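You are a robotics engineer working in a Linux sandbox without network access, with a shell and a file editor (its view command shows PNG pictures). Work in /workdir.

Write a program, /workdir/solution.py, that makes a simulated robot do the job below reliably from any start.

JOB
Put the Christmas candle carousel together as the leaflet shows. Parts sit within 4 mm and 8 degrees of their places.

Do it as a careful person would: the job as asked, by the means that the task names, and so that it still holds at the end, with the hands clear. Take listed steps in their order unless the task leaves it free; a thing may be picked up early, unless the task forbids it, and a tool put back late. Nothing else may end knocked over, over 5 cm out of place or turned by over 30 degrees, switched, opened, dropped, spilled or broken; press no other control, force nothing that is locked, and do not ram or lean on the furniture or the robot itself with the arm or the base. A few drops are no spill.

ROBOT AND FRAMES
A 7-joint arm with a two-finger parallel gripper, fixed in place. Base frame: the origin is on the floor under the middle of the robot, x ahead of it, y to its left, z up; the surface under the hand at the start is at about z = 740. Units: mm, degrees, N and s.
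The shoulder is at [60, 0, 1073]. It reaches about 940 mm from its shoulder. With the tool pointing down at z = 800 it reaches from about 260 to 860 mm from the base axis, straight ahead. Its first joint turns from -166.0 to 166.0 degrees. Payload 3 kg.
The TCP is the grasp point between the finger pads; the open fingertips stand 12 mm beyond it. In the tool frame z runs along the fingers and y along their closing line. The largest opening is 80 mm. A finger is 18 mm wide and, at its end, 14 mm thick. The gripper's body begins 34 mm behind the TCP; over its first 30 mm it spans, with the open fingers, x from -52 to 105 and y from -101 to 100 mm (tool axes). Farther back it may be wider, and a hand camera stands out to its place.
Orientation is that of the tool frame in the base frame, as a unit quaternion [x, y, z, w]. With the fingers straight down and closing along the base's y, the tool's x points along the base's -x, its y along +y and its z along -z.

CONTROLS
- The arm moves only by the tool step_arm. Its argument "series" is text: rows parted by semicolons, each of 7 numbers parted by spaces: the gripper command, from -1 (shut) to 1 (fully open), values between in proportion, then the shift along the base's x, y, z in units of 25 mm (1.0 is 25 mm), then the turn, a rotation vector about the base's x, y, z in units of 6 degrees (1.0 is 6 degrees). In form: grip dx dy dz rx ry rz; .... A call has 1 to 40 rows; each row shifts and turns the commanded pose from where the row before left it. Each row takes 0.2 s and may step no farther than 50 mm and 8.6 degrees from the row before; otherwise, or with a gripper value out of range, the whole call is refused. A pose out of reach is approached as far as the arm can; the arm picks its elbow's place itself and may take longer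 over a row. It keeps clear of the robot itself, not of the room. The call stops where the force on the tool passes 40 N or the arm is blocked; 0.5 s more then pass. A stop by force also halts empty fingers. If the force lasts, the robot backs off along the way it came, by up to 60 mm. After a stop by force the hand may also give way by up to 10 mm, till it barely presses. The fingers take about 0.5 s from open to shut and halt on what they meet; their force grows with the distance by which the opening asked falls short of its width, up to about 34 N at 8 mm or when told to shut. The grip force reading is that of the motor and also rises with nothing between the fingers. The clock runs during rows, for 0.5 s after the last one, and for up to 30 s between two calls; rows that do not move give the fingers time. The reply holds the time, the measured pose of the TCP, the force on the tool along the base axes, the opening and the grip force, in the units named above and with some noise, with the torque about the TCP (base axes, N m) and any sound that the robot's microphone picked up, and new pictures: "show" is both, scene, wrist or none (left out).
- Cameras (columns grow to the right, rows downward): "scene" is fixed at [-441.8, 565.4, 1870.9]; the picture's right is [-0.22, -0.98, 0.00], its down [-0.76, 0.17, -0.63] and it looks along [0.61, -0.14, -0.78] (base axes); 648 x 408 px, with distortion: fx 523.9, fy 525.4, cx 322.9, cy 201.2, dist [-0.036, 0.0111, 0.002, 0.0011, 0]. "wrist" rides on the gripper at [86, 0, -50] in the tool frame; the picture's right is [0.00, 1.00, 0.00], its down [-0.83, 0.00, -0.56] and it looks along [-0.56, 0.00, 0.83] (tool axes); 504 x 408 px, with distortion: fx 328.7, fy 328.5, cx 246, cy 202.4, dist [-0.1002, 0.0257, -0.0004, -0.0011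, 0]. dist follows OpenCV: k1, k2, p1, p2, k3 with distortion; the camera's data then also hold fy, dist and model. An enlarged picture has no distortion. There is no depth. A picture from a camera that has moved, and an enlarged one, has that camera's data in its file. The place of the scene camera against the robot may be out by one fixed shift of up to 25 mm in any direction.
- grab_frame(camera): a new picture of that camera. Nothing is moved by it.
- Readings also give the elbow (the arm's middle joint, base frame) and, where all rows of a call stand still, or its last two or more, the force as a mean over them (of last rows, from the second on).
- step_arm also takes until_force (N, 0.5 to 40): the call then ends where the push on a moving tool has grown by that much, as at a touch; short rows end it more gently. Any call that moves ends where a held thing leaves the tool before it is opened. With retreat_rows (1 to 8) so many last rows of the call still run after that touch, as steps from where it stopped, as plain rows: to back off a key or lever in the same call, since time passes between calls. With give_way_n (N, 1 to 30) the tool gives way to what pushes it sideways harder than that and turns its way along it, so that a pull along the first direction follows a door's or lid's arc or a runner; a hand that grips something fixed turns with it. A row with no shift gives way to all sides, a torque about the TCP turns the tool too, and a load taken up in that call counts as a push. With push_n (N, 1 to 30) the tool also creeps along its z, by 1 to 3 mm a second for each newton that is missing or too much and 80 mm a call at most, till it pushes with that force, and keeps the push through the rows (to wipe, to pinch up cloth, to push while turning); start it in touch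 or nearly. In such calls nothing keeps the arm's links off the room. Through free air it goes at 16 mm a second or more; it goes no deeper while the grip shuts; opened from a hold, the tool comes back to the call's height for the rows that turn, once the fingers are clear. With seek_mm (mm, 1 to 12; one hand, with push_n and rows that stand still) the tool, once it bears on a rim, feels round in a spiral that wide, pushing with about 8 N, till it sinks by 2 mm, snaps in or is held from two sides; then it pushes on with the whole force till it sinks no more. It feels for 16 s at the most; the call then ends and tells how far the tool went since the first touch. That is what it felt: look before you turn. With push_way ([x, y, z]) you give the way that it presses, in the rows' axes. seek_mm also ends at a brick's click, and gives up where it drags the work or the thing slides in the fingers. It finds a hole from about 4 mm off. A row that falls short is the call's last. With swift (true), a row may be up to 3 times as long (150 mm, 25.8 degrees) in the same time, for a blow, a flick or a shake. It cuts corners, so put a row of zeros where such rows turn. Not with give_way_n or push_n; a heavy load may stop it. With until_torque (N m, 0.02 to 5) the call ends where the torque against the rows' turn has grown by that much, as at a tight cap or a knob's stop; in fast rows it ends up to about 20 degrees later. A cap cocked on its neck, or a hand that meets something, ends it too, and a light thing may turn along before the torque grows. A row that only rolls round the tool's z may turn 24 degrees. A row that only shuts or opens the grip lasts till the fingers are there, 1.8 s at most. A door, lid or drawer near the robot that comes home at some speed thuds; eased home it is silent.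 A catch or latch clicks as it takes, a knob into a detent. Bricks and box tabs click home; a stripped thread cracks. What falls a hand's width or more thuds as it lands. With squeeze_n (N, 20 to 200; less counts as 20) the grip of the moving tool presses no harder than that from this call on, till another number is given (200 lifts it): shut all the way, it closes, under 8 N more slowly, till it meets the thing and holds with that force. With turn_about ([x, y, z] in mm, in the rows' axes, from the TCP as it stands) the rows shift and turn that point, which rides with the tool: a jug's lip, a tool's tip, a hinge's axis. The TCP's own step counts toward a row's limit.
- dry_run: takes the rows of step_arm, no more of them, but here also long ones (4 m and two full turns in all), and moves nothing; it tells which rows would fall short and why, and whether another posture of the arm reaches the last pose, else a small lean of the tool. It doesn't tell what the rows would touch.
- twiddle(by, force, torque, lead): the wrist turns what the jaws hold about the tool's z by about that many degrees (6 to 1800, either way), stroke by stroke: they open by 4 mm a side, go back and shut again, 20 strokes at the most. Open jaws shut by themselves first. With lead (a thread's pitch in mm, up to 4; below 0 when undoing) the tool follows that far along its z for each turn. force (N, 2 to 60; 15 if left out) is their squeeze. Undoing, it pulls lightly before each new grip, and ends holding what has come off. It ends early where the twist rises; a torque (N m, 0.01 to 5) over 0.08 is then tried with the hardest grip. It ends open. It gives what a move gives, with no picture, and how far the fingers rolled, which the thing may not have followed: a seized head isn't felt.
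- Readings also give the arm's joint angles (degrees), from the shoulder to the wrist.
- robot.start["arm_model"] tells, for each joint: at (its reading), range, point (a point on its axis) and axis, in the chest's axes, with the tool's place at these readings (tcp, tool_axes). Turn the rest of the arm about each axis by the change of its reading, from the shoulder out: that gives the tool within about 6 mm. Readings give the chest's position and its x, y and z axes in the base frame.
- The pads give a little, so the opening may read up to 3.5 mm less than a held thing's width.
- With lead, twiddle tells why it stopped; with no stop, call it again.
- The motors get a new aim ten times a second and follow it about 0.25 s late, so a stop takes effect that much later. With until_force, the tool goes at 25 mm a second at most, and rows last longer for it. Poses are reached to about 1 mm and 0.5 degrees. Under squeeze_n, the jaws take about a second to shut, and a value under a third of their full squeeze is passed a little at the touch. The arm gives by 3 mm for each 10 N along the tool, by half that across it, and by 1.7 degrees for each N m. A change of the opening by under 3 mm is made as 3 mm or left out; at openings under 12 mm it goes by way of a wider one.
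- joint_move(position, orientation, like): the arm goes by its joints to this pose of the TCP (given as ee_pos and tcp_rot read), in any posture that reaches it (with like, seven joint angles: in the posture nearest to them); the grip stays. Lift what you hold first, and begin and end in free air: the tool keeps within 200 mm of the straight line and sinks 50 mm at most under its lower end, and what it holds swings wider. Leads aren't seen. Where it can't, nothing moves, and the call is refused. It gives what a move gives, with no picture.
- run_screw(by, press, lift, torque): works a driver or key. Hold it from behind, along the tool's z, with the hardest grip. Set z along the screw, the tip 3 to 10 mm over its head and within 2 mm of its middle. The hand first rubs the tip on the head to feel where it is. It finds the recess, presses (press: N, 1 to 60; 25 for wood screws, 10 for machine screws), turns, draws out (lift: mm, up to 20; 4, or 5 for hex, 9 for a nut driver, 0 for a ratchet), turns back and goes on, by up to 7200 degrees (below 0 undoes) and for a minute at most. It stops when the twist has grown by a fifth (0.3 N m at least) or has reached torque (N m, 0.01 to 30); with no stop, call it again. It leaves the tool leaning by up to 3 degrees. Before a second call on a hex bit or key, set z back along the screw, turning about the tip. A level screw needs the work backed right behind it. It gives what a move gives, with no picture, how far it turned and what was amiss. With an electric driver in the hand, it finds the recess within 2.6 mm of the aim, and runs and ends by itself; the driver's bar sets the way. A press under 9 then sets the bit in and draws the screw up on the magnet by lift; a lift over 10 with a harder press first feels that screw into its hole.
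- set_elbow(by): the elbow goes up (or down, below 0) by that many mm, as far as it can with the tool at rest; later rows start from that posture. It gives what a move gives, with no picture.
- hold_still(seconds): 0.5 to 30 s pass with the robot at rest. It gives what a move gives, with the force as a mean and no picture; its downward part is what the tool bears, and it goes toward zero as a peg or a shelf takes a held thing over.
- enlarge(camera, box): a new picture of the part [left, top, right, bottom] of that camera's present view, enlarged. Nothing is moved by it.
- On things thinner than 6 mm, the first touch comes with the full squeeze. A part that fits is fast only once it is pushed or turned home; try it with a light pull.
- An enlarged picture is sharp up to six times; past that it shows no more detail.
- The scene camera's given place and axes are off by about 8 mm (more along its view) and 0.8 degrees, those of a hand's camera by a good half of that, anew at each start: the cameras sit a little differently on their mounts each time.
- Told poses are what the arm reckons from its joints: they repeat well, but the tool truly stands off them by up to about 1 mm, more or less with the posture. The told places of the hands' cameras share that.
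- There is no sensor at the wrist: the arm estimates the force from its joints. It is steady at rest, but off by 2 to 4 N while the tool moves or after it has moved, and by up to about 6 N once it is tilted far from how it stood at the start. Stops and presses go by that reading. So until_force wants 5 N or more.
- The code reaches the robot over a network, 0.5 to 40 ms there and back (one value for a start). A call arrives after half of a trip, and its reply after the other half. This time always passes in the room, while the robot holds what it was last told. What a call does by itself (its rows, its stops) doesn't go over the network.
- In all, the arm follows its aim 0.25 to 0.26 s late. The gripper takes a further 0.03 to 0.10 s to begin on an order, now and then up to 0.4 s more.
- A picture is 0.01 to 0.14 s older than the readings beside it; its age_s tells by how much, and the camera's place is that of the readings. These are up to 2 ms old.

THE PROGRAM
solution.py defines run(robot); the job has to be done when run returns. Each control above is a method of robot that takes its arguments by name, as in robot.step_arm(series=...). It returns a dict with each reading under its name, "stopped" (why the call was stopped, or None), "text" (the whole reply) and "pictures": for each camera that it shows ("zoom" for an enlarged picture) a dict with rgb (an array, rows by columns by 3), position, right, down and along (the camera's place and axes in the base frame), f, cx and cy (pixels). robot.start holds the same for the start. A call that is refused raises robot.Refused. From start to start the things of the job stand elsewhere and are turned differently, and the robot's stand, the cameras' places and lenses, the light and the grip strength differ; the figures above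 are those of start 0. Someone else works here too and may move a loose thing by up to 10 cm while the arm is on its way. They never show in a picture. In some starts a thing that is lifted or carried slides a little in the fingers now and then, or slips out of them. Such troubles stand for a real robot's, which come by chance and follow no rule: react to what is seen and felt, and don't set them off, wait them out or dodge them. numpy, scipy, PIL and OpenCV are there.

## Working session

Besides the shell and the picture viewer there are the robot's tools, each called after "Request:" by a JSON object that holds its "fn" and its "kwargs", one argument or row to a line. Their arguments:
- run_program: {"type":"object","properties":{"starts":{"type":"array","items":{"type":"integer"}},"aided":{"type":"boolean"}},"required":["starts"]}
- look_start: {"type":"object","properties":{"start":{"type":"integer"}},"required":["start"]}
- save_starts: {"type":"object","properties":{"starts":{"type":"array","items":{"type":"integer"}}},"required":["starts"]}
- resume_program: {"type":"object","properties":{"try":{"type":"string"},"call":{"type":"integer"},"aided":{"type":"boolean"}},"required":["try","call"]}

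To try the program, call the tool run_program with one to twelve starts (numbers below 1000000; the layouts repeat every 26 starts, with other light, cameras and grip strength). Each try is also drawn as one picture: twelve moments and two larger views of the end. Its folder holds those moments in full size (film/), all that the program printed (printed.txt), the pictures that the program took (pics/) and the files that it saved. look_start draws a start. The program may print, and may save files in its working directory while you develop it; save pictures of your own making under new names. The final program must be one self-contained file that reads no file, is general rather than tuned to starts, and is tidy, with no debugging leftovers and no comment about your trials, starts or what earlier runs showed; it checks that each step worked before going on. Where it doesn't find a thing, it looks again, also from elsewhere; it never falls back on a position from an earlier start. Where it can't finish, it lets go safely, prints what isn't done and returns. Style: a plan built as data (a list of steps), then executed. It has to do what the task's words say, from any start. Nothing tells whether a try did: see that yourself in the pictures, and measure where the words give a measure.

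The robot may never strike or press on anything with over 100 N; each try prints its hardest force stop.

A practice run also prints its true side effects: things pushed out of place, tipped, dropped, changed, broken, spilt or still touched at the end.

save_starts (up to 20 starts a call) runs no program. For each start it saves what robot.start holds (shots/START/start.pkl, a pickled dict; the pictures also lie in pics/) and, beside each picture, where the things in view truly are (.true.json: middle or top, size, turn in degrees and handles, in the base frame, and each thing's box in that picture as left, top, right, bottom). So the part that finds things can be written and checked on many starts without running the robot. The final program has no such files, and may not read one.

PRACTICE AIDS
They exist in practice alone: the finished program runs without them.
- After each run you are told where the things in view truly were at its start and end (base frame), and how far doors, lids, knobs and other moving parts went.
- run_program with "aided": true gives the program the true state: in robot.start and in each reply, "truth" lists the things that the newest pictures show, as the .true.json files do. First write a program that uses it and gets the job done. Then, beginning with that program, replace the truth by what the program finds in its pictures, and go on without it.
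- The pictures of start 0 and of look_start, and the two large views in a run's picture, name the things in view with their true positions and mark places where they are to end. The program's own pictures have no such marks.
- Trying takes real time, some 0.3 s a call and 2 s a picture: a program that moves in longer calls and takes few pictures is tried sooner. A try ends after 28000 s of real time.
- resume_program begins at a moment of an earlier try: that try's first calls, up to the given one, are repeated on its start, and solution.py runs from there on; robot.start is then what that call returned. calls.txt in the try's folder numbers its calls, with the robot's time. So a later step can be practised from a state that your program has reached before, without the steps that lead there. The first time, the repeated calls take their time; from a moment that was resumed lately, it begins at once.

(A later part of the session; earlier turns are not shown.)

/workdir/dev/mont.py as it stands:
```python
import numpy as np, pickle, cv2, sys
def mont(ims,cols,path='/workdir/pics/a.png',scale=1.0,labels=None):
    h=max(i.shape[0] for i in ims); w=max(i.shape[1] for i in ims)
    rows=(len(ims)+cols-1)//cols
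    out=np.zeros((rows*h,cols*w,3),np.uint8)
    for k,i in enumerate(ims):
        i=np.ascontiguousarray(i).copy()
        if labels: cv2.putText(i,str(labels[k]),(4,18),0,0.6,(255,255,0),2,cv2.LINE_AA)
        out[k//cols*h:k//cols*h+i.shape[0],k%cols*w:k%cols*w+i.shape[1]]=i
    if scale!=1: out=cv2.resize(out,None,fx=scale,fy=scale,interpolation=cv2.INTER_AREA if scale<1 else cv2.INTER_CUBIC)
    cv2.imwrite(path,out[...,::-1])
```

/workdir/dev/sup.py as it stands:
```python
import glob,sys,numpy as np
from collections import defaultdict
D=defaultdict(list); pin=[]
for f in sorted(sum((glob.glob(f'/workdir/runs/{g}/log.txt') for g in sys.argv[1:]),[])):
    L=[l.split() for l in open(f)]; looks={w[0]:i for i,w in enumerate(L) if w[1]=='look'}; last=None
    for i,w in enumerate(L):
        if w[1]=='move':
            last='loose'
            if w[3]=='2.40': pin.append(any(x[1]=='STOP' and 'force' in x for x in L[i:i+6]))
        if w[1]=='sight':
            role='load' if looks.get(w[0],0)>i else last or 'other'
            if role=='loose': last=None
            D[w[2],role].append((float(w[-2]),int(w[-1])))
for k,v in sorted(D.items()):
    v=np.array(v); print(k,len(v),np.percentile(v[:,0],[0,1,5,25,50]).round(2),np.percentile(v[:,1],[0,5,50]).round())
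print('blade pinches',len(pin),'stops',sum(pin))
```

```bash
cd /workdir/dev; cat p5_plan.py
```

```text
# ---------------------------------------------------------------- room to move

# Boxes that enclose the hand behind the fingers: x, y and z ranges in the tool's frame.
BODY = [(-20, 20, -101, 101, -48, -34), (-25, 25, -101, 101, -75, -48), (-31, 31, -101, 101, -112, -75),
        (-52, -18, -18, 18, -81, -44), (74, 109, -13, 13, -83, -52), (20, 80, -5, 5, -97, -68),
        (-44, 44, -44, 44, -170, -108), (-25, 25, -87, -44, -150, -112)]
WANTED_GAPS = np.array([4.] * 4 + [12.] * len(BODY))
HOVER = 70.


def hand(opening):
    side = opening / 2
    finger = [(-9, 9, side, side + 14, -7, 12), (-11, 11, side + 2, side + 25, -34, -7)]
    return np.reshape(finger + [(a, b, -d, -c, e, f) for a, b, c, d, e, f in finger] + BODY, (-1, 3, 2))


def heights(tool, boxes):
    return tool[2, 3] - TABLE + (boxes * tool[2, :3, None]).min(2).sum(1)


def above(tool, height):
    """The pose drawn back as steeply upward as the plane of the fingers allows."""
    return shift(*height * unit(Z - tool[2, 1] * tool[:3, 1])) @ tool


class Room:
    """Things as obstacles for the hand, its load and the arm."""

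    def __init__(self, arm, things):
        self.arm, self.points = arm, np.vstack([np.zeros(3)] + [thing.cloud for thing in things])
        self.tree = cKDTree(self.points)

    def hand_gaps(self, tool, boxes, within):
        points = apply(inverse(tool), self.points[((self.points - tool[:3, 3]) ** 2).sum(1) < (190 + within) ** 2])
        low, high = boxes[..., 0], boxes[..., 1]
        points = points[((points > low.min(0) - within) & (points < high.max(0) + within)).all(1), None]
        gaps = np.linalg.norm(np.maximum(np.maximum(low - points, points - high), 0), axis=2)
        return np.minimum(gaps.min(0, initial=within), heights(tool, boxes))

    def arm_gaps(self, joints):
        centres, radii = self.arm.balls(joints)
        return (np.minimum(self.tree.query(centres)[0], centres[..., 2] - TABLE) - radii).min(1)

    def gap(self, points):
        return self.tree.query(points, distance_upper_bound=100)[0].min(initial=100)

    def costs(self, tools, opening, strict=1.):
        """How awkward it is to come down to each pose: infinite where there is no reach or no room.

        `strict` scales the margins, so that a plan survives small changes while it is carried out.
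        """
        tools, boxes, costs = np.reshape(tools, (-1, 4, 4)), hand(opening), np.full(len(tools), np.inf)
        least, margin = strict / 4, 8 * strict
        some = np.flatnonzero([(heights(tool, boxes) >= least * WANTED_GAPS).all() for tool in tools])
        if not len(some):
            return costs
        joints, reached = self.arm.solve(tools[some], margin=margin)
        reached &= self.arm.solve([above(tool, HOVER) for tool in tools[some]], joints, margin)[1]
        costs[some] = np.where(reached & (self.arm_gaps(joints) > 5 * strict), self.arm.strain(joints), np.inf)
        for i in np.flatnonzero(costs < np.inf):
            shares = np.ones(len(boxes))
            for height in (0, 12, 25, 45, 70, 110, 160, 220):
                shares = np.minimum(shares, self.hand_gaps(above(tools[i], height), boxes, 12) / WANTED_GAPS)
                if shares.min() < least:
                    break
            costs[i] += (1 / shares - 1).sum() if shares.min() >= least else np.inf
        return costs

    def passable(self, path, opening, load):
        """Whether a path of joint angles keeps well clear; `load` holds points in the tool's frame."""
        boxes = hand(opening)
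        return self.arm_gaps(path).min() > 15 and all(
            self.hand_gaps(tool, boxes, 25).min() >= 25 and self.gap(apply(tool, load)) > 25
            and apply(tool, load)[:, 2].min() > TABLE + 45 for tool in self.arm.forward(path)[0])


# ---------------------------------------------------------------- grips

# `pose` is the tool's pose in the frame of the part.
Grip = namedtuple('Grip', 'pose width opening squeeze cost')

# Heights and widths of the places where each round part can be held; the first is the best for fitting it.
STEMS = {'turntable': [(125, 8), (95, 8), (65, 8)], 'snowman': [(38, 21), (27, 21), (10, 26.5)],
         'tree': [(31, 24), (14, 29)], 'candle': [(48, 14), (32, 14), (14, 14), (7, 14), (55, 14)],
         'post': [(86, 19), (50, 18.6), (12, 22), (99, 8)], 'hub': [(15, 58)]}
TILTS = (0, 12, -12, 24, -24, 36, -36, 46, -46, 56)


def downward(x, y, z, yaw, tilt):
    return shift(x, y, z) @ turn(Z, yaw) @ DOWN @ turn(Y, tilt)


def tip_depth(tilt):
    """How far the fingertips' lowest corner lies below the TCP."""
    return 12 * np.cos(np.radians(tilt)) + 9 * abs(np.sin(np.radians(tilt)))


def fitting_grips(kind):
    """Grips from the part's top, with which it can be put in its seat."""
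    if kind.shape is VANE:
        return [Grip(downward(2, 0, 12 + tip_depth(tilt), yaw, tilt), 9.4, 18, 34, abs(tilt) / 6)
                for tilt in TILTS[:5] for yaw in (0, 180)]
    if kind.shape is BRIDGE:
        return [Grip(downward(34, 0, 2 + tip_depth(tilt), 0, tilt), 28, 44, 34, abs(tilt) / 12)
                for tilt in TILTS if tilt > -20]
    height, width = STEMS[kind.name][0]
    ways = [(tilt, 0) for tilt in TILTS] + [(tilt, 6 * np.sign(tilt)) for tilt in TILTS if abs(tilt) > 30]
    return [Grip(turn(Z, yaw) @ downward(short, 0, max(height, 2 + tip_depth(tilt)), 0, tilt),
                 width, width + 15 - abs(short), 34, abs(tilt) / 15 + abs(short) / 2)
            for tilt, short in ways for yaw in range(0, 360 // kind.fold, 15)]


# Other places by which a vane can be pinched: closing axis, middle and width in its frame, and an added cost.
BLADE_FRAME = shift(z=10) @ turn(X, BLADE_PITCH)
ENDS = [(Z, (1, 0, 2), 32, 0)]
OTHER_PINCHES = [
    (Y, (2, 0, 14), 9.4, 2), (X, (2, -2.5, 16), 18, 3), (X, (0, 0, -9), 8.8, 3), (X, (0, -1.5, -12), 8.8, 4),
    *((BLADE_FRAME[:3, 2], apply(BLADE_FRAME, (x, side * x / 7, 0)), 2.4, 4) for x in (45, 65) for side in (-1, 1))]


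def pinches(thing, places):
    """Grips of a thing as it lies: square to each place, or more upright so that the fingers clear the table."""
    grips, edges = [], apply(thing.pose, thing.shape.edges[:, :3])
    floor = edges[:, 2].min() - TABLE if edges[:, 2].min() > TABLE + 12 else 0
    for axis, point, width, cost in places:
        closing, anchor = thing.pose[:3, :3] @ axis, apply(thing.pose, point)
        slope = np.degrees(np.arcsin(np.clip(closing[2], -1, 1)))
        rolls = {np.sign(slope) * max(abs(slope) - skew, 0) for skew in (0, 15, 32)}
        offsets = product(range(-6, 7, 2), (6, 8)) if axis is X else [(0, 6), (0, 9)]
        for roll, side, tilt, (aside, depth) in product([r for r in rolls if abs(r) < 35], (0, 180), TILTS, offsets):
            skew = abs(slope - roll)
            opening = min(80, width + (14 if skew > 5 or width > 20 else 11))
            tool = (shift(*anchor) @ turn(Z, bearing(closing) - 90) @ turn(X, roll) @ downward(0, 0, 0, side, tilt)
                    @ shift(np.clip(tilt / 5, -4, 4) + aside, 0, -depth))
            tool = above(tool, max(0, floor + 1.5 - heights(tool, hand(opening)[:4]).min()))
            x, _, z = apply(inverse(tool), anchor)
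            points = apply(inverse(tool), edges)
            pinched = edges[(np.abs(points[:, 0]) < 10) & (points[:, 2] < 13)] @ closing
            if abs(x) < 7.5 and z < 10.5 and pinched.size and np.ptp(pinched) < width + 1.5:
                grips.append(Grip(inverse(thing.pose) @ tool, width, opening, 20 if thing.shape is VANE else 34,
                                  cost + abs(tilt) / 12 + skew / 6 + abs(aside) / 4 + (depth - 6) / 3))
    return grips


def as_held(pose, grip):
    """A part's pose in the tool's frame once the pads have centred it, and straightened a blade."""
    pose = shift(y=-(pose @ grip.pose)[1, 3]) @ pose
    if grip.width > 3:
        return pose
    normal = (pose @ BLADE_FRAME)[:3, 2]
    way = np.cross(normal, Y) * np.sign(normal[1])
    pose = shift(z=6) @ turn(unit(way), np.degrees(np.arcsin(np.linalg.norm(way)))) @ shift(z=-6) @ pose
    return shift(y=-(pose @ BLADE_FRAME)[1, 3]) @ pose


def tipping_axis(thing):
    """The level axis, in a thing's frame, about which it leans."""
    return unit(np.cross(thing.pose[2, :3], Z))


def tipped(thing, angle):
    """The thing's resting pose if it leaned the same way as it does, but by this angle."""
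    return resting(thing.shape, turn(tipping_axis(thing), angle))


def all_pinches(thing):
    if thing.shape is VANE:
        return pinches(thing, ENDS + OTHER_PINCHES)
    if thing.shape is BRIDGE:
        edge = 7 * np.sign(thing.pose[2, 1])
        return pinches(thing, [place for x in (0, 34, -34, 60, -60)
                               for place in ((Z, (x, edge, 6), 12, abs(x) / 30), (Y, (x, 0, 6), 28, abs(x) / 30))])
    axis, length = tipping_axis(thing), 2 * thing.shape.middle[2]
    places = [(axis, (0, 0, height), width, k) for k, (height, width) in enumerate(STEMS[thing.kind.name])]
    return pinches(thing, places + [(Z, thing.shape.middle, length, 12)] * int(length < 72))


def all_grips(thing):
    if lean(thing.pose) < 3 and thing.shape is not VANE:
        return fitting_grips(thing.kind)
    return all_pinches(thing) + (fitting_grips(thing.kind) if lean(thing.pose) < 40 else [])


def direct_grips(thing):
    """Grips with which a part can go from where it lies to its seat."""
    if lean(thing.pose) < 40:
        return fitting_grips(thing.kind)
    return all_pinches(thing) if thing.kind.name in STEMS else []


# ---------------------------------------------------------------- choosing the next move

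# A goal is a pose in which a part is let go, and the one in which it then rests; only a seat has a holder.
Goal = namedtuple('Goal', 'pose lands holder cost')
Move = namedtuple('Move', 'cost thing spin grip goals')

BLADE_EDGE = apply(BLADE_FRAME, [(*corner, -1.2) for corner in BLADE[:2]])
ON_EDGE = (shift(*BLADE_EDGE[0]) @ turn(unit(BLADE_EDGE[1] - BLADE_EDGE[0]), BLADE_PITCH - 90)
           @ shift(*-BLADE_EDGE[0]))
# Places round the vane rack where a blade can lie flat on it with its block hanging over.
LEDGES = [turn(Z, side) @ shift(x, y, RACK_TOP) @ turn(Z, yaw) @ BLADE_FLAT for side in (0, 180)
          for x, y, yaw in [(-171, 0, -7)] + [(x, -41.5, yaw) for x in range(-125, 126, 25) for yaw in (83, 93)]]
# A vane that lies rolled by between two angles: the rolls in which it may be let go, the one in which it then
# comes to rest, and the cost of what is left to do, unless it is only to be taken by its ends.
VANE_TIPS = [(120, 215, (-112, -118, -124), -90, 0), (40, 120, (0, 6, 12), -40, 4), (40, 120, (145, 135), 152, 12)]


class Planner:
    """Finds the easiest way to take a part and to put it down again."""

    def __init__(self, arm, world):
        self.arm, self.world, self.failed = arm, world, []

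    def room(self, *leave, finished=False):
        """The known things as obstacles; `finished` adds the carousel as it is going to stand."""
        things = [thing for thing in self.world.things if thing not in leave]
        if finished:
            poses = {'base': self.world.all('base')[0].pose}
            for step in PLAN:
                things += [Thing(KINDS[step.part], poses[step.holder] @ seat) for seat in step.seats]
                poses[step.part] = things[-1].pose
        return Room(self.arm, things)

    def seats(self, step):
        return [Goal(shift(z=step.short) @ seat @ spin, seat @ spin, self.world.all(step.holder)[0], 0)
                for seat in self.world.seats(step) for spin in spins(KINDS[step.part])]

    @staticmethod
    def goal_costs(room, goals, grip, strict=1.):
        tools = [goal.pose @ grip.pose for goal in goals]
        return room.costs(tools, grip.width + 7, strict) + [goal.cost for goal in goals]

    def moves(self, thing, grips, goals):
        """The best move of the thing to one of the goals, as a list that is empty if there is none."""
        if not grips or not goals:
            return []
        turns = spins(thing.kind) if lean(thing.pose) < 40 else [EYE]
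        ways = list(product(grips, turns))
        tools = np.array([thing.pose @ spin @ grip.pose for grip, spin in ways])
        takes = np.array([grip.cost for grip, _ in ways], float)
        for failed in self.failed:
            takes += [8 * (distance(tool, failed) < 8 and angle_between(tool, failed) < 20) for tool in tools]
        here, there = self.room(), self.room(thing)
        for opening in {grip.opening for grip in grips}:
            some = [i for i, (grip, _) in enumerate(ways) if grip.opening == opening]
            takes[some] += here.costs(tools[some], opening)
        takes = takes.reshape(len(grips), -1)
        best = Move(np.inf, *[None] * 4)
        for i in np.argsort(takes.min(1)):
            hopeful = [goal for goal in goals if takes[i].min() + goal.cost < best.cost]
            if hopeful:
                cost = takes[i].min() + self.goal_costs(there, hopeful, grips[i]).min()
                if cost < best.cost:
                    best = Move(cost, thing, turns[takes[i].argmin()], grips[i], goals)
        return [best] if best.thing else []

    def ledges(self, vane, seats, release):
        """Goals from which a vane comes to lie on the flat of its blade, where it can be taken for a seat."""
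        racks, room = self.world.all('vane rack'), self.room(vane)
        others = self.room(vane, *racks)
        flats = [rack.pose @ ledge for rack in racks for ledge in LEDGES
                 if others.gap(apply(rack.pose @ ledge, VANE.cloud)) > 12]
        costs = np.min([room.costs([flat @ grip.pose for flat in flats], grip.opening) + grip.cost
                        + self.goal_costs(room, seats, grip).min(initial=np.inf if seats else 0)
                        for grip in fitting_grips(vane.kind)[:6]], 0)
        return [Goal(shift(z=.7) @ flat @ release, flat, None, cost) for flat, cost in zip(flats, costs) if cost < np.inf]

    @staticmethod
    def ease(room, thing):
        """The cost of the easiest grip with which the thing can go on toward its seat."""
        grips = fitting_grips(thing.kind) if lean(thing.pose) < 40 else pinches(thing, ENDS)
        return min((room.costs([thing.pose @ spin @ grip.pose for spin in spins(thing.kind)], grip.opening).min()
                    + grip.cost for grip in grips if grip.cost < 2.5), default=np.inf)

    def clearings(self, thing, rest, step):
        """Poses of a thing in the widest clearings near it, turned in steps of so many degrees."""
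        room = self.room(thing, finished=True)
        spots = GRID[::8, ::8][shrink(self.world.top, 20)[::8, ::8] > 0]
        spots = spots[np.abs(np.linalg.norm(spots - self.arm.shoulder[:2], axis=1) - 550) < 170]
        merits = (np.minimum(cKDTree(room.points[:, :2]).query(spots)[0], 110)
                  - np.linalg.norm(spots - thing.middle[:2], axis=1) / 15)
        poses = [on_table(*spot, yaw) @ shift(*-apply(rest, thing.shape.middle)[:2]) @ rest
                 for spot, yaw in product(spots[np.argsort(-merits)[:4]], range(0, 360, step))]
        return [pose for pose in poses if room.gap(apply(pose, thing.shape.cloud)) > 25]

    def free_spots(self, thing):
        """Goals on the bare table where the thing is easy to take again.

        A thing that has fallen over need only be turned so far that it tips the rest of the way.
        """
        room, goals = self.room(thing, finished=True), []
        tips = [(thing.kind.rests[0], [], 0)]
        if thing.shape is VANE:
            roll = np.degrees(np.arctan2(*thing.pose[2, 1:3])) % 360
            tips += [(lying_vane(lands), [*map(lying_vane, releases)], cost)
                     for low, high, releases, lands, cost in VANE_TIPS if low < roll <= high]
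        else:
            angles = [angle for angle in range(thing.kind.steady, 10, -10) if angle < lean(thing.pose) - 20]
            tips += [(thing.kind.rests[0], [tipped(thing, angle) for angle in angles[::-1]], 0)]
        for rest, leans, extra in tips:
            releases = [(shift(z=height) @ pose, 1 + k + height / 4) for k, pose in enumerate(leans)
                        for height in (.3, 8, 16, 24)] or [(shift(z=.3) @ rest, 0)]
            for pose in self.clearings(thing, rest, 30):
                ease = extra or self.ease(room, Thing(thing.kind, pose))
                goals += [Goal(pose @ inverse(rest) @ release, pose, None, ease + cost) for release, cost in releases]
        return [goal for goal in goals if goal.cost < np.inf]

    def lying_spots(self, thing):
        """Goals where a fallen part lies free, with its top toward the robot, so that it can be stood up."""
        falls = thing.kind.falls if lean(thing.pose) > 40 else []
        poses = [pose for fall in falls for pose in self.clearings(thing, tipped(thing, lean(fall)), 30)
                 if unit(pose[:2, 2]) @ unit(self.arm.shoulder[:2] - pose[:2, 3]) > .7]
        return [Goal(shift(z=height) @ pose, pose, None, height) for pose in poses for height in (.3, 5)]

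    def any_spots(self, thing):
        """Goals on the bare table for a thing that leans as it does now, best a quarter turn on."""
        return [Goal(shift(z=height) @ pose, pose, None, height + abs(angle_between(pose, thing.pose) - 90) / 15)
                for pose in self.clearings(thing, resting(thing.shape, frame(axes=thing.pose[:3, :3])), 45)
                for height in (0, 8, 20, 40)]

    def moves_to_ledge(self, thing, seats):
        """Moves that turn a vane from its side onto the flat of its blade."""
        if thing.shape is not VANE or thing.pose[2, 1] > -.85:
            return []
        return self.moves(thing, pinches(thing, ENDS), self.ledges(thing, seats, ON_EDGE))

    def moves_aside(self, thing):
        """Moves that put a thing where it is easier to take."""
        if thing.shape is VANE and lean(thing.pose) < 55:
            return self.moves(thing, all_grips(thing), self.ledges(thing, [], EYE))
        return (self.moves(thing, all_grips(thing), self.free_spots(thing))
                or self.moves(thing, all_grips(thing), self.lying_spots(thing)))

    def neighbours(self, things):
        """The loose parts that stand close to any of these things."""
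        return [other for step in PLAN for other in self.world.loose(step.part) if other not in things
                and any(np.linalg.norm(other.middle - thing.middle) < 130 for thing in things)]

    def boxed_in(self):
        """The loose parts that will be hard to take once the carousel stands."""
        now, then = self.room(), self.room(finished=True)
        return [thing for thing in self.world.loose('bridge') + self.world.loose('vane')
                if self.ease(then, thing) >= self.ease(now, thing) + 3]

    def next_move(self, step):
        """A move to a seat, or else one that makes such a move possible, or None; hard parts go first."""
        loose, seats = self.world.loose(step.part), self.seats(step)
        loose = [thing for thing in loose if any(distance(thing.pose, seat.lands) < 25 for seat in seats)] or loose
        hard = [thing for thing in self.boxed_in() if thing in loose] if len(loose) > 1 else []
        ways = (lambda thing: self.moves(thing, direct_grips(thing), seats),
                lambda thing: self.moves_to_ledge(thing, seats),
                self.moves_aside,
                lambda thing: self.moves(thing, all_grips(thing), self.any_spots(thing)))
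        for things, way in [*product((hard, loose), ways), (self.neighbours(loose), self.moves_aside)]:
            moves = [move for thing in things for move in way(thing)]
            if moves:
                return min(moves, key=lambda move: move.cost)
        return None
```

```bash
cd /workdir/dev; cat p6_job.py
```

```text
# ---------------------------------------------------------------- the job

# Views of the table: degrees off its middle, distance from the shoulder, slant and distance of the camera.
SURVEY = [(side, 480, 8, 440) for side in (45, 15, -15, -45)] + [(side, 760, 24, 460) for side in (-36, -12, 12, 36)]
SECOND_SURVEY = [(side, radius, 35, 420) for radius, sides in ((560, range(-54, 55, 27)), (800, range(45, -46, -18)))
                 for side in sides]
# Views of one place: heading, slant and distance of the camera.
ROUND_BASE = [(0, 34, 330), (-100, 34, 330), (-100, 10, 260), (0, 10, 260), (150, 10, 260), (150, 34, 330)]
ROUND_POINT = [(-110, 28, 380), (0, 10, 380), (110, 28, 380)]
# Offsets with which a part is tried in its seat; the first axis is the one along which the camera judges worst.
NUDGES = [(0, 0), (1.4, 0), (-1.4, 0), (2.8, 0), (-2.8, 0), (0, 1.4), (0, -1.4),
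          (2, 1.4), (2, -1.4), (-2, 1.4), (-2, -1.4), (4.2, 0), (-4.2, 0)]
# Shares of a thing's edges that must be found for it to count as seen, and as seen well.
SEEN, GOOD = .4, .6


class Job:
    """Carries out the steps, looking before and after each move."""

    def __init__(self, robot):
        self.arm, self.world = Arm(robot), World()
        self.planner = Planner(self.arm, self.world)
        self.load = self.grip = self.held = None
        self.examined = []
        wrist = View(robot.start['pictures']['wrist'], self.arm.pose, self.arm.opening)
        self.camera = inverse(wrist.tool) @ wrist.pose
        self.heading = self.table_heading(View(robot.start['pictures']['scene'], self.arm.pose, self.arm.opening))

    def table_heading(self, scene):
        scene.sort_colours(table_tint([scene]))
        _, labels, sizes, _ = cv2.connectedComponentsWithStats(np.uint8(scene.colours['table']))
        top = scene.ground()[labels == 1 + sizes[1:, cv2.CC_STAT_AREA].argmax()]
        return bearing(cv2.minAreaRect(np.float32(top))[0] - self.arm.shoulder[:2])

    def lost(self, thing, text):
        """Forgets where a thing is, and gives the trouble to raise."""
        self.world.forget(thing)
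        return Trouble(f'the {thing.kind.name} {text}', thing.middle[:2])

    # ---- moving

    def check_load(self):
        if self.load and self.arm.now['stopped']:
            self.arm.wait(1)
        if self.load and self.arm.opening < min(self.grip.width / 2, 3):
            thing, self.load = self.load, None
            raise self.lost(thing, 'slipped out of the fingers')

    def carried(self):
        """Points of the load in the tool's frame."""
        return apply(self.load.local, self.load.shape.cloud[::3]) if self.load else np.zeros((1, 3))

    def line(self, tool, speed=150., **options):
        free = self.arm.line(tool, speed, **options)
        self.check_load()
        return free

    def raised(self, tool, joints, lift):
        """A reachable pose that much higher, drawn toward the shoulder or turned if need be, with its joint angles."""
        inward = unit((self.arm.shoulder - tool[:3, 3]) * (1, 1, 0))
        poses = [shift(*lift * (Z + share * inward)) @ tool @ turn(Z, angle)
                 for angle in (0, 10, -10) for share in (0, .2, .4, .7)]
        joints, reached = self.arm.solve(poses, joints, margin=2)
        return (poses[reached.argmax()], joints[reached.argmax()]) if reached.any() else (None, None)

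    def travel(self, tool):
        """Goes to a pose on the lowest way that clears everything."""
        arm, room, load = self.arm, self.planner.room(self.load), self.carried()
        ends = [(arm.aim, arm.joints), (tool, arm.solve([tool], margin=3)[0][0])]
        lowest = [min(heights(pose, hand(arm.opening)).min(), apply(pose, load)[:, 2].min() - TABLE)
                  for pose, _ in ends]
        for level in range(70, 400, 40):
            (first, start), (last, end) = (self.raised(*end, max(0, level - low)) for end, low in zip(ends, lowest))
            if first is not None and last is not None and room.passable(between(start, end, 3), arm.opening, load):
                break
        else:
            raise Trouble('there is no clear way')
        arrived = distance(first, arm.aim) < 1 or self.line(first)
        for joints in np.linspace(start, end, int(np.abs(end - start)[:6].max() / 50) + 2)[1:]:
            arrived = arrived and arm.swing(joints)
            self.check_load()
        if not arrived or distance(tool, arm.aim) > 1 and not self.line(tool):
            raise Trouble('the arm was stopped on its way')

    # ---- looking

    def look(self):
        """Takes a picture, and sees in it how the load lies in the hand."""
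        view = View(self.arm.picture(), self.arm.pose, self.arm.opening)
        view.pose = view.pose @ self.world.mount
        self.check_load()
        if self.load:
            self.sight_load(view)
            view.near.append((self.load.shape, self.load.pose))
        return view if self.world.tint is None else self.world.take_in(view)

    def look_at(self, target, heading, slant, reach):
        """Pictures of a point, from as near the given side as the arm can get: one, or none."""
        heading += bearing(target - self.arm.shoulder)
        tools = [shift(*target) @ turn(Z, heading + aside) @ turn(Y, -slant - more)
                 @ frame((0, 0, reach + farther), np.c_[Y, X, -Z]) @ inverse(self.camera)
                 for farther in (0, 100) for more in (0, 12, 24) for aside in (0, 25, -25, 60, -60)]
        joints, reached = self.arm.solve(tools)
        room = self.planner.room(self.load)
        for tool, angles in zip(np.array(tools)[reached], joints[reached]):
            if room.passable(angles[None], 80, self.carried()):
                self.travel(tool)
                if not self.load and self.arm.jaws < 79:
                    self.arm.grip(80)
                return [self.look()]
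        return []

    def look_round(self, target, ways):
        return [view for way in ways for view in self.look_at(target, *way)]

    def sweep(self, places):
        centre = on_table(*self.arm.shoulder[:2], self.heading)
        return [view for side, radius, slant, reach in places
                for view in self.look_at(apply(centre @ turn(Z, side), (radius, 0, 0)), 0, slant, reach)]

    def survey(self):
        """Finds the table and the base, calibrates the camera on the base, and then finds the rest."""
        world = self.world
        world.things, world.mount = [], EYE
        self.line(shift(z=max(0, TABLE + 350 - self.arm.aim[2, 3])) @ self.arm.aim)
        views = self.sweep(SURVEY)
        world.map_table(views)
        for name in ('base', 'leaflet', 'turntable'):
            world.find(KINDS[name], views)
        close = [view for base in world.all('base') for view in self.look_round(base.middle, ROUND_BASE)]
        if not close or not world.calibrate(close):
            return False
        views += close
        for view in views:
            view.pose = view.pose @ world.mount
        world.things = world.all('base')
        world.map_table(views)
        if not world.find_all(views, fallen=False):
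            world.find_all(views + self.sweep(SECOND_SURVEY))
        return True

    def search(self, place):
        """Looks round a place, and then all over the table, until nothing is missing."""
        views = self.look_round(np.r_[place, TABLE + 10], ROUND_POINT)
        for places in (SURVEY, SECOND_SURVEY):
            if views and self.world.update(views):
                return
            views += self.sweep(places)
        self.world.update(views)

    def first_doubt(self, place):
        """Whether a place has not been looked over for a doubt before."""
        new = all(np.linalg.norm(place - other) > 60 for other in self.examined)
        self.examined += [place] * new
        return new

    def check_room(self, view):
        """Raises a trouble where something unknown is seen round the hand."""
        if len(self.world.strays(view)):
            self.world.touch_up(view)
        for place in self.world.strays(view):
            if self.first_doubt(place):
                raise Trouble('something has been moved', place)

    def match(self, thing, views, spread, starts, pivot, least=1):
        """The best fit of a thing, with all that it carries, near its known pose; tries at `least` so many starts."""
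        shape, cover, fits = self.world.whole(thing), self.world.cover(*self.world.rigid(thing)), []
        for start in starts:
            pose = pivot @ start @ inverse(pivot) @ thing.pose
            fit = refine(shape, pose, views, spread, cover, pivot @ start, reaches=(12, 8, 5, 3, 2))
            fits.append(fit._replace(support=fit.support - (.02 + 6 / (fit.count + 6)) * bool(fits)))
            if fits[0].support > GOOD and len(fits) >= least:
                break
        return max(fits, key=lambda fit: fit.support)

    def sight(self, thing, *arguments):
        """Takes over the best fit if the pictures bear it out; gives its support."""
        fit = self.match(thing, *arguments)
        note('  sight', thing.kind.name, fit.pose, fit.support, fit.count)
        if fit.support > SEEN:
            thing.pose = fit.pose
        return fit.support

    def sight_loose(self, thing, view):
        starts = [shift(x, y) for x, y in ((0, 0), (5, 0), (-5, 0), (0, 5), (0, -5))]
        pivot = frame(thing.middle) @ turn(Z, bearing(thing.pose[:3, 0]))
        spread = [4, 4, .7, 0, 0, 5 * (thing.kind.fold != ROUND or lean(thing.pose) > 40)]
        if thing.shape is VANE:
            starts += [turn(axis, angle) for axis in (X, Z) for angle in (10, -10)]
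            pivot[:3, 3], spread = thing.pose[:3, 3], [4, 4, .7, 2.5, 2, 5]
        support = self.sight(thing, [view], spread, starts, pivot)
        fill = self.world.fill(thing.shape, thing.pose, {view: self.world.evidence(thing.kind, view, thing)})
        missing = fill < -.1 or support <= SEEN and (fill < .5 or self.world.doubts(thing.kind, thing.pose) < 2)
        if missing or thing.shape is VANE and support < .55 and self.first_doubt(thing.middle[:2]):
            raise self.lost(thing, 'is not where it was')
        if thing.shape in ROTORS:
            self.world.spin(thing, [view])

    def sight_load(self, view):
        """Fits the load close to where it was gripped, unless it has plainly slid."""
        load, tool = self.load, self.arm.pose
        down = tool[:3, :3].T @ -Z
        slides = [shift(*slide * down) for slide in range(0, 31, 5)]
        starts = slides + [slide @ turn(Y, angle) for slide in slides[:4] for angle in (12, -12, 24, -24)]
        starts += [turn(X, roll) @ turn(Y, angle) for roll in (14, -14, 28, -28) for angle in (0, 10, -10)]
        slid = self.match(load, [view], [1.5, 1, 3, 3, 4, 3], starts, tool, len(slides))
        load.local = self.held
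        if slid.support > max(SEEN, self.sight(load, [view], [.6, .5, 1.5, 1.5, 1, 2], [EYE], tool) + .05):
            load.pose = slid.pose
            note('  slid', inverse(self.held) @ load.local, slid.support)
            self.held = load.local

    def sight_holder(self, holder, view):
        """Fits the thing that is to take a part, unless too little of it shows; tells whether it is still there."""
        if len(view.outline(holder.shape, holder.pose, self.world.cover(holder))[0]) < 80:
            return True
        self.world.spin(holder, [view])
        return self.sight(holder, [view], PLAY[holder.shape], [EYE], holder.pose) > SEEN

    def sight_fitted(self, thing, views):
        spread = [1.5, 1.5, 1, 2, 2, 5 * (thing.kind.fold != ROUND)]
        starts = [shift(z=height) for height in (0, 4, 8)]
        return self.sight(thing, views, spread, starts, frame(thing.pose[:3, 3])) > SEEN

    # ---- handling

    def take(self, move):
        """Picks a part up; declines if it is found too far from where the move was planned for."""
        arm, thing, grip = self.arm, move.thing, move.grip
        planned = thing.pose @ move.spin
        arm.grip(grip.opening)
        self.travel(above(planned @ grip.pose, HOVER))
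        view = self.look()
        self.sight_loose(thing, view)
        self.check_room(view)
        thing.pose = like(thing.kind, thing.pose, planned)
        turned = rotation_between(planned, thing.pose)
        if distance(planned, thing.pose) > 6 or abs(turned[2]) > 10 or np.hypot(*turned[:2]) > 6:
            return False
        tool = turn(Z, turned[2]) @ planned @ grip.pose
        tool[:2, 3] = (thing.pose @ grip.pose)[:2, 3]
        if self.line(above(tool, 40)) and (self.line(tool, 25, until_force=10) or distance(tool, arm.pose) < 2.5):
            if grip.width < 3:
                # The pads straighten a leaning blade, which would press its lower edge into the table.
                arm.grip(7, squeeze_n=grip.squeeze)
                arm.grip(3.9)
                self.line(shift(z=3) @ tool, 25)
            arm.grip(0, squeeze_n=grip.squeeze)
            note('  gripped', arm.opening, arm.pose)
            if max(grip.width - 4, 1) < arm.opening < grip.width + 5:
                thing.attach(arm)
                thing.local = as_held(thing.local, grip)
                self.load, self.grip, self.held = thing, grip, thing.local
                self.line(above(tool, 25), 50)
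                self.line(above(tool, HOVER))
                self.look()
                return True
            arm.grip(grip.opening)
        self.planner.failed.append(tool)
        self.line(above(tool, HOVER))
        raise self.lost(thing, 'could not be gripped')

    def choose(self, goals):
        """The easiest goal for the part as it really lies in the hand, or None."""
        grip = self.grip._replace(pose=inverse(self.load.local))
        costs = self.planner.goal_costs(self.planner.room(self.load), goals, grip, strict=.5)
        return goals[costs.argmin()] if (costs < np.inf).any() else None

    def let_go(self, pose):
        thing, self.load = self.load, None
        self.arm.grip(max(self.grip.width, self.arm.opening) + 7)
        thing.holder = None
        thing.pose = pose
        self.line(above(self.arm.aim, 25), 50)
        self.line(above(self.arm.aim, HOVER - 25))

    def set_down(self, goal):
        def tool(height):
            return shift(z=height) @ goal.pose @ inverse(self.load.local)

        self.travel(tool(45))
        self.check_room(self.look())
        if self.choose([goal]):
            self.line(tool(12))
            self.line(tool(0), 15, until_force=7)
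            self.let_go(goal.lands)

    def insert(self, step, goal):
        """Puts the part in the hand in its seat, and sees where it has come to rest."""
        thing, holder = self.load, goal.holder
        seat = inverse(holder.pose) @ goal.lands

        def tool(height):
            return shift(z=height) @ holder.pose @ seat @ inverse(thing.local)

        def align():
            view, planned = self.look(), holder.pose @ seat
            if not self.sight_holder(holder, view) or distance(planned, holder.pose @ seat) > 10:
                raise Trouble(f'the {holder.kind.name} is not where it was', holder.pose[:2, 3])
            return view

        def inside():
            return self.arm.pose[2, 3] - tool(step.short)[2, 3] < min(5, .27 * (step.depth - step.short))

        self.travel(tool(step.depth + 35))
        self.check_room(align())
        if not self.choose([goal._replace(pose=shift(z=step.short) @ holder.pose @ seat)]):
            return
        for nudge in NUDGES[:5 if holder.shape is BASE else None]:
            self.line(tool(step.depth + 10), 25, until_force=12)
            offset = shift(*apply(turn(Z, bearing(align().pose[:3, 1])), (*nudge, 0)))
            if self.line(offset @ tool(step.depth + 3), 25, until_force=12):
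                self.line(offset @ tool(step.short), 15, until_force=7)
                if not inside() and holder.shape is BASE:
                    note('  seek', self.arm.pose[2, 3] - tool(step.short)[2, 3])
                    self.arm.seek()
            note('  inserted', self.arm.pose[2, 3] - tool(step.short)[2, 3], np.array(nudge), np.array(self.arm.now['ft_force']), self.arm.pose)
            if inside():
                break
        else:
            self.line(tool(step.depth + 35), 60)
            self.unload()
            raise Trouble(f'the {step.part} does not go in', holder.pose[:2, 3])
        self.let_go(holder.pose @ seat)
        views = [self.look()]
        self.sight_holder(holder, views[0])
        thing.pose = holder.pose @ seat @ (DROOP if thing.shape is VANE else EYE)
        if not (self.sight_fitted(thing, views) and self.seat_of(thing, step) is not None):
            if not self.sight_fitted(thing, views + self.look_round(thing.middle, ROUND_POINT)):
                raise self.lost(thing, 'is not in its seat')
        if thing.shape in ROTORS:
            self.world.spin(thing, views)

    def seat_of(self, thing, step, slack=1.):
        """The empty seat in which a loose part rests, or None."""
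        for seat in self.world.seats(step):
            if distance(seat, thing.pose) < 12 and slack == 1: note('  seat', distance(seat, thing.pose), lean(inverse(seat) @ thing.pose))
            if distance(seat, thing.pose) < 4 * slack and lean(inverse(seat) @ thing.pose) < 8 * slack:
                return seat
        return None

    def press(self, vane, seat):
        """Pushes a vane home with the shut fingers, since pulling it would lift the hub."""
        tools = [seat @ downward(4, 0, 29.5, yaw, 0) for yaw in (0, 180)]
        tool = tools[self.planner.room(*self.world.family(self.world.all('hub')[0]), vane).costs(tools, 0).argmin()]
        self.arm.grip(0, squeeze_n=20)
        self.travel(above(tool, 40))
        self.line(tool, 15, until_force=6)
        note('press', self.arm.pose[2, 3] - tool[2, 3])
        self.line(above(tool, HOVER), 60)
        vane.pose = seat

    def unload(self):
        """Puts the part in the hand down, if possible where it is easy to take again."""
        planner, thing = self.planner, self.load
        goal = self.choose(planner.free_spots(thing))
        if not goal and thing.shape is VANE:
            goal = self.choose(planner.ledges(thing, [], EYE))
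        goal = goal or self.choose(planner.any_spots(thing))
        if not goal:
            raise Trouble(f'there is no place for the {thing.kind.name}')
        note('unload', goal.pose)
        self.set_down(goal)

    def carry_out(self, move, step=None):
        """Takes a part and brings it to the best of the move's goals."""
        tool = move.thing.pose @ move.spin @ move.grip.pose
        note('move', move.thing.kind.name, move.grip.width, move.cost, move.thing.pose, 'tool', tool)
        if self.take(move):
            if not self.choose(move.goals):
                self.planner.failed.append(tool)
            self.deliver(move.goals, step)

    def next_move(self, step):
        """The planner's move; where it has none, the parts may have been misjudged and are looked for anew."""
        move, loose = self.planner.next_move(step), self.world.loose(step.part)
        if move:
            return move
        for thing in loose:
            self.world.forget(thing)
        raise DeadEnd(f'no {step.part} can be taken', loose[0].middle[:2] if loose else None)

    def deliver(self, goals, step):
        goal = self.choose(goals)
        if not goal:
            self.unload()
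        elif goal.holder:
            self.insert(step, goal)
        else:
            self.set_down(goal)

    # ---- steps; each of these makes one move and tells whether its aim has been reached

    def clear(self):
        """Puts aside the parts that the carousel would box in."""
        if self.load:
            self.unload()
            return False
        for thing in self.planner.boxed_in():
            for move in self.planner.moves_aside(thing):
                self.carry_out(move)
                return False
        return True

    def advance(self, step):
        for thing in self.world.loose(step.part):
            seat = self.seat_of(thing, step, slack=3)
            if seat is not None and self.seat_of(thing, step) is None and thing.shape is VANE and not self.load:
                self.press(thing, seat)
            if self.seat_of(thing, step) is not None:
                thing.pose = seat @ (DROOP if thing.shape is VANE else turn(Z, bearing((inverse(seat) @ thing.pose)[:3, 0])))
                thing.attach(self.world.all(step.holder)[0])
                print(f'Fitted: {step.part}')
        if self.load:
            self.deliver(self.planner.seats(step) if self.load.kind.name == step.part else [], step)
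        elif self.world.seats(step):
            self.carry_out(self.next_move(step), step)
        else:
            return True
        return False

    def inspect(self):
        """Looks at the carousel from all round, and forgets the parts that are not seen in their seats."""
        world, (base,) = self.world, self.world.all('base')
        views = self.look_round(base.middle + 70 * Z, ROUND_POINT)
        world.follow(views)
        for thing in world.family(base)[1:]:
            fit = world.settle(thing.kind, thing.pose, views, thing)
            note('inspect', thing.kind.name, fit.support, fit.count, distance(fit.pose, thing.pose))
            if fit.count > 60 and fit.support < .3 and world.family(thing) == [thing]:
                world.things.remove(thing)
        return True

    def persist(self, tries, action, *arguments):
        """Repeats an action until it reaches its aim, looking round after each trouble; tells whether it did."""
        place = None
        while tries > 0:
            tries -= 1
            try:
                if place is not None and self.world.all('base'):
                    self.search(place)
                place = None
                if action(*arguments):
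                    return True
            except Trouble as trouble:
                note('TROUBLE', trouble)
                print(f'Looking again: {trouble}')
                tries -= 4 * isinstance(trouble, DeadEnd)
                place = next(spot for spot in (trouble.place, place, self.arm.aim[:2, 3]) if spot is not None)
        return False

    def withdraw(self):
        """Puts down what the hand holds and lifts the hand clear."""
        if self.load:
            self.unload()
            return False
        if self.arm.aim[2, 3] < TABLE + 300:
            self.travel(on_table(*self.arm.shoulder[:2], self.heading) @ downward(450, 0, 350, 0, 0))
        return True


def run(robot):
    job = Job(robot)
    if job.persist(3, job.survey):
        job.persist(14, job.clear)
        for _ in range(2):
            if not all(job.persist(14 + 8 * len(step.seats), job.advance, step) for step in PLAN):
                break
            if job.persist(2, job.inspect) and not any(job.world.seats(step) for step in PLAN):
                break
    job.persist(5, job.withdraw)
    left = [step.part for step in PLAN if job.world.seats(step) or not job.world.all(step.holder)]
    print(f'Not done: {", ".join(left)}' if left else 'The carousel is put together.')
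```

```bash
cd /workdir/dev; ./lg 028_start117 48 58 170; echo; ./lg 028_start121 66 76 170; ls ../runs/028_start117; sed -n 1,40p lib.py
```

```text
#14   51   sight vane (228.1 286.2 745.5|-20.0 -6.7 -79.3) 0.71 302
  55 STOP step_arm stopped in row 1: the force on the tool passed its limit at 40 N (the readings are from after the stop); the commanded pose is now the measured one [28
  57   gripped 2.10 (288.5 268.6 772.4|165.6 0.2 156.9)

#17   69   sight vane (620.9 348.3 745.0|72.8 -6.4 -79.3) 0.78 291
  73 STOP step_arm stopped in row 1: the force on the tool passed its limit at 40 N (the readings are from after the stop); the commanded pose is now the measured one [63
  75   gripped 1.90 (638.7 411.0 773.8|-101.8 -0.0 157.4)
calls.txt
film
film.png
log.txt
pics
printed.txt
shots.pkl
shots0.pkl
shots1.pkl
solution.py
import pickle, time, sys, os
from mont import mont
_D=os.path.dirname(os.path.abspath(__file__))
for _f in ('p0_head','p1_shapes','p2_see','p3_arm','p4_world','p5_plan','p6_job'):
    if os.path.exists(f'{_D}/{_f}.py'): exec(compile(open(f'{_D}/{_f}.py').read(),f'{_D}/{_f}.py','exec'))
np.set_printoptions(precision=2,suppress=True,linewidth=200)
def draw(view,items,k=2,cover=True):
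    im=cv2.resize(view.rgb,None,fx=k,fy=k,interpolation=cv2.INTER_CUBIC)
    for i,(s,p) in enumerate(items):
        P,_=view.outline(s,p,[c for j,c in enumerate(items) if j!=i] if cover else [])
        for u in view.project(apply(p,P)): cv2.circle(im,tuple(np.round((u+.5)*k-.5).astype(int)),1 if k>1.5 else 0,[(0,255,0),(255,0,255),(0,255,255),(255,255,0)][i%4],-1)
    return im
def load(s):
    d=pickle.load(open(f'/workdir/runs/014_start{s}/shots.pkl','rb')); T=[]
    for t in d['truth']:
        if not any(u['centre']==t['centre'] for u in T): T.append(t)
    return d,T,[View(x['pic'],x['pose'],x['opening']) for x in d['S']]
SH={'carousel base':(BASE,28.3),'carousel turntable':(TURNTABLE,73.5),'wooden tree':(TREE,29),'wooden snowman':(SNOWMAN,24.5),'carousel post':(POST,52),'carousel candle':(CANDLE,35),'carousel bridge':(BRIDGE,6),'fan hub':(HUB,22.3),'fan vane':(VANE,0)}
def truth_pose(t):
    sh,h=SH[t['name']]
    if sh is not VANE: return sh,shift(*t['centre'])@turn(Z,t['yaw'])@shift(z=-h)
    a=t['tilt']; R=turn(Y,-9.2)@turn(X,-90) if a>85 else turn(Y,-6.6)@turn(X,-79.7) if a>60 else turn(X,-28) if a>15 else turn(Y,a)
    return sh,shift(*t['centre'])@turn(Z,t['yaw'])@R@shift(-37.5,0,-2.5)
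NOTES=[]
def fmt(a):
    if isinstance(a,np.ndarray) and a.shape==(4,4):
        y,p,r=Rotation.from_matrix(a[:3,:3]).as_euler('ZYX',degrees=True) if abs(a[2,0])<.9999 else (bearing(a[:3,2]),90,0)
        return f'({a[0,3]:.1f} {a[1,3]:.1f} {a[2,3]:.1f}|{y:.1f} {p:.1f} {r:.1f})'
    if isinstance(a,np.ndarray): return str(np.round(a,2))
    return f'{a:.2f}' if isinstance(a,(float,np.floating)) else str(a)
def note(*a): NOTES.append(' '.join(map(fmt,a)))
def check(W,T):
    out=[]
    for t in T:
        sh,P=truth_pose(t); c=[x for x in W.things if x.shape is sh]
        if not c: out.append(f"MISS {t['name']}"); continue
        x=min(c,key=lambda x:np.linalg.norm(x.middle-apply(P,sh.middle))); e=np.linalg.norm(x.middle-apply(P,sh.middle))
        a=min(angle_between(P,x.pose@turn(Z,k*360/x.kind.fold)) for k in range(x.kind.fold)) if x.kind.fold!=ROUND else abs(lean(P)-lean(x.pose))
        if e>2.2 or a>3: out.append(f"{x.kind.name}@{t['centre'][:2]} t{t['tilt']} e{e:.1f} a{a:.0f}")
    return out
```

```bash
cd /workdir; sed -n 50,60p runs/028_start117/calls.txt | cut -c1-330; echo; sed -n 69,77p runs/028_start121/calls.txt | cut -c1-330; cat runs/028_start117/printed.txt | cut -c1-400; cd dev; python3 sup.py '028*' | tail -20
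```

```text
50 90.3 s hold_still
51 90.3 s grab_frame
52 91.3 s step_arm
53 93.4 s step_arm
54 94.3 s step_arm
55 95.4 s step_arm
56 96.2 s step_arm
57 97.4 s step_arm
58 98.5 s step_arm
59 99.4 s step_arm
60 100.4 s hold_still

69 126.9 s grab_frame
70 127.8 s step_arm
71 130.3 s step_arm
72 131.2 s step_arm
73 132.1 s step_arm
74 132.8 s step_arm
75 134.2 s step_arm
76 135.3 s step_arm
77 136.2 s step_arm
 669 END cpu 230.98 wall 3150.26 | ['The carousel is put together.'] | drops: [] | troubles 1
('candle', 'other') 24 [0.79 0.79 0.79 0.81 0.82] [84. 84. 88.]
('hub', 'load') 36 [0.65 0.65 0.65 0.67 0.7 ] [279. 280. 356.]
('hub', 'loose') 12 [0.61 0.61 0.63 0.64 0.66] [451. 452. 461.]
('hub', 'other') 181 [0.45 0.47 0.55 0.64 0.67] [111. 178. 523.]
('post', 'load') 72 [0.71 0.72 0.74 0.77 0.79] [290. 297. 316.]
('post', 'loose') 24 [0.65 0.65 0.66 0.69 0.74] [283. 285. 294.]
('post', 'other') 24 [0.75 0.75 0.76 0.78 0.79] [279. 280. 291.]
('snowman', 'load') 36 [0.53 0.53 0.54 0.56 0.58] [198. 201. 222.]
('snowman', 'loose') 12 [0.6  0.61 0.63 0.66 0.68] [179. 180. 189.]
('snowman', 'other') 12 [0.64 0.64 0.65 0.66 0.67] [179. 180. 190.]
('tree', 'load') 72 [0.71 0.72 0.75 0.8  0.81] [ 84.  88. 116.]
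('tree', 'loose') 25 [0.65 0.67 0.72 0.74 0.75] [111. 120. 131.]
('tree', 'other') 24 [0.66 0.66 0.67 0.71 0.73] [107. 109. 130.]
('turntable', 'load') 36 [0.7  0.7  0.71 0.72 0.75] [815. 817. 832.]
('turntable', 'loose') 16 [0.66 0.67 0.7  0.72 0.75] [511. 529. 657.]
('turntable', 'other') 120 [0.65 0.65 0.68 0.74 0.76] [513. 564. 720.]
('vane', 'load') 429 [0.31 0.5  0.6  0.67 0.71] [ 56.  73. 229.]
('vane', 'loose') 186 [0.12 0.63 0.7  0.74 0.8 ] [147. 183. 262.]
('vane', 'other') 74 [0.57 0.58 0.61 0.66 0.7 ] [156. 171. 202.]
blade pinches 16 stops 2
```

```bash
cd /workdir; grep -ho "passed its limit at [0-9]* N" runs/02[4-8]*/log.txt | sort | uniq -c; grep -h "STOP" runs/02[78]*/log.txt | cut -c1-150 | awk '{$1="";print}' | cut -c1-90 | sort | uniq -c | sort -rn | head; ls runs | tail -30 | tr '\n' ' '
```

```text
      4 passed its limit at 40 N
      4  STOP joint_move the held thing left the tool; the commanded pose is now the measured one 
      3  STOP step_arm stopped in row 3: it sank and bears again, or is held from two sides; the c
      3  STOP step_arm stopped in row 1: the held thing left the tool; the commanded pose is now t
      3  STOP step_arm stopped in row 1: the force on the tool passed its limit at 40 N (the readi
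      1  STOP step_arm stopped in row 3: the held thing left the tool; the commanded pose is now t
      1  STOP step_arm stopped in row 2: the held thing left the tool; the commanded pose is now t
026_start71 026_start72 026_start73 026_start74 026_start75 026_start76 027_start100 027_start101 027_start102 027_start103 027_start104 027_start105 027_start106 027_start107 027_start108 027_start109 027_start110 027_start111 028_start112 028_start113 028_start114 028_start115 028_start116 028_start117 028_start118 028_start119 028_start120 028_start121 028_start122 028_start123 
```

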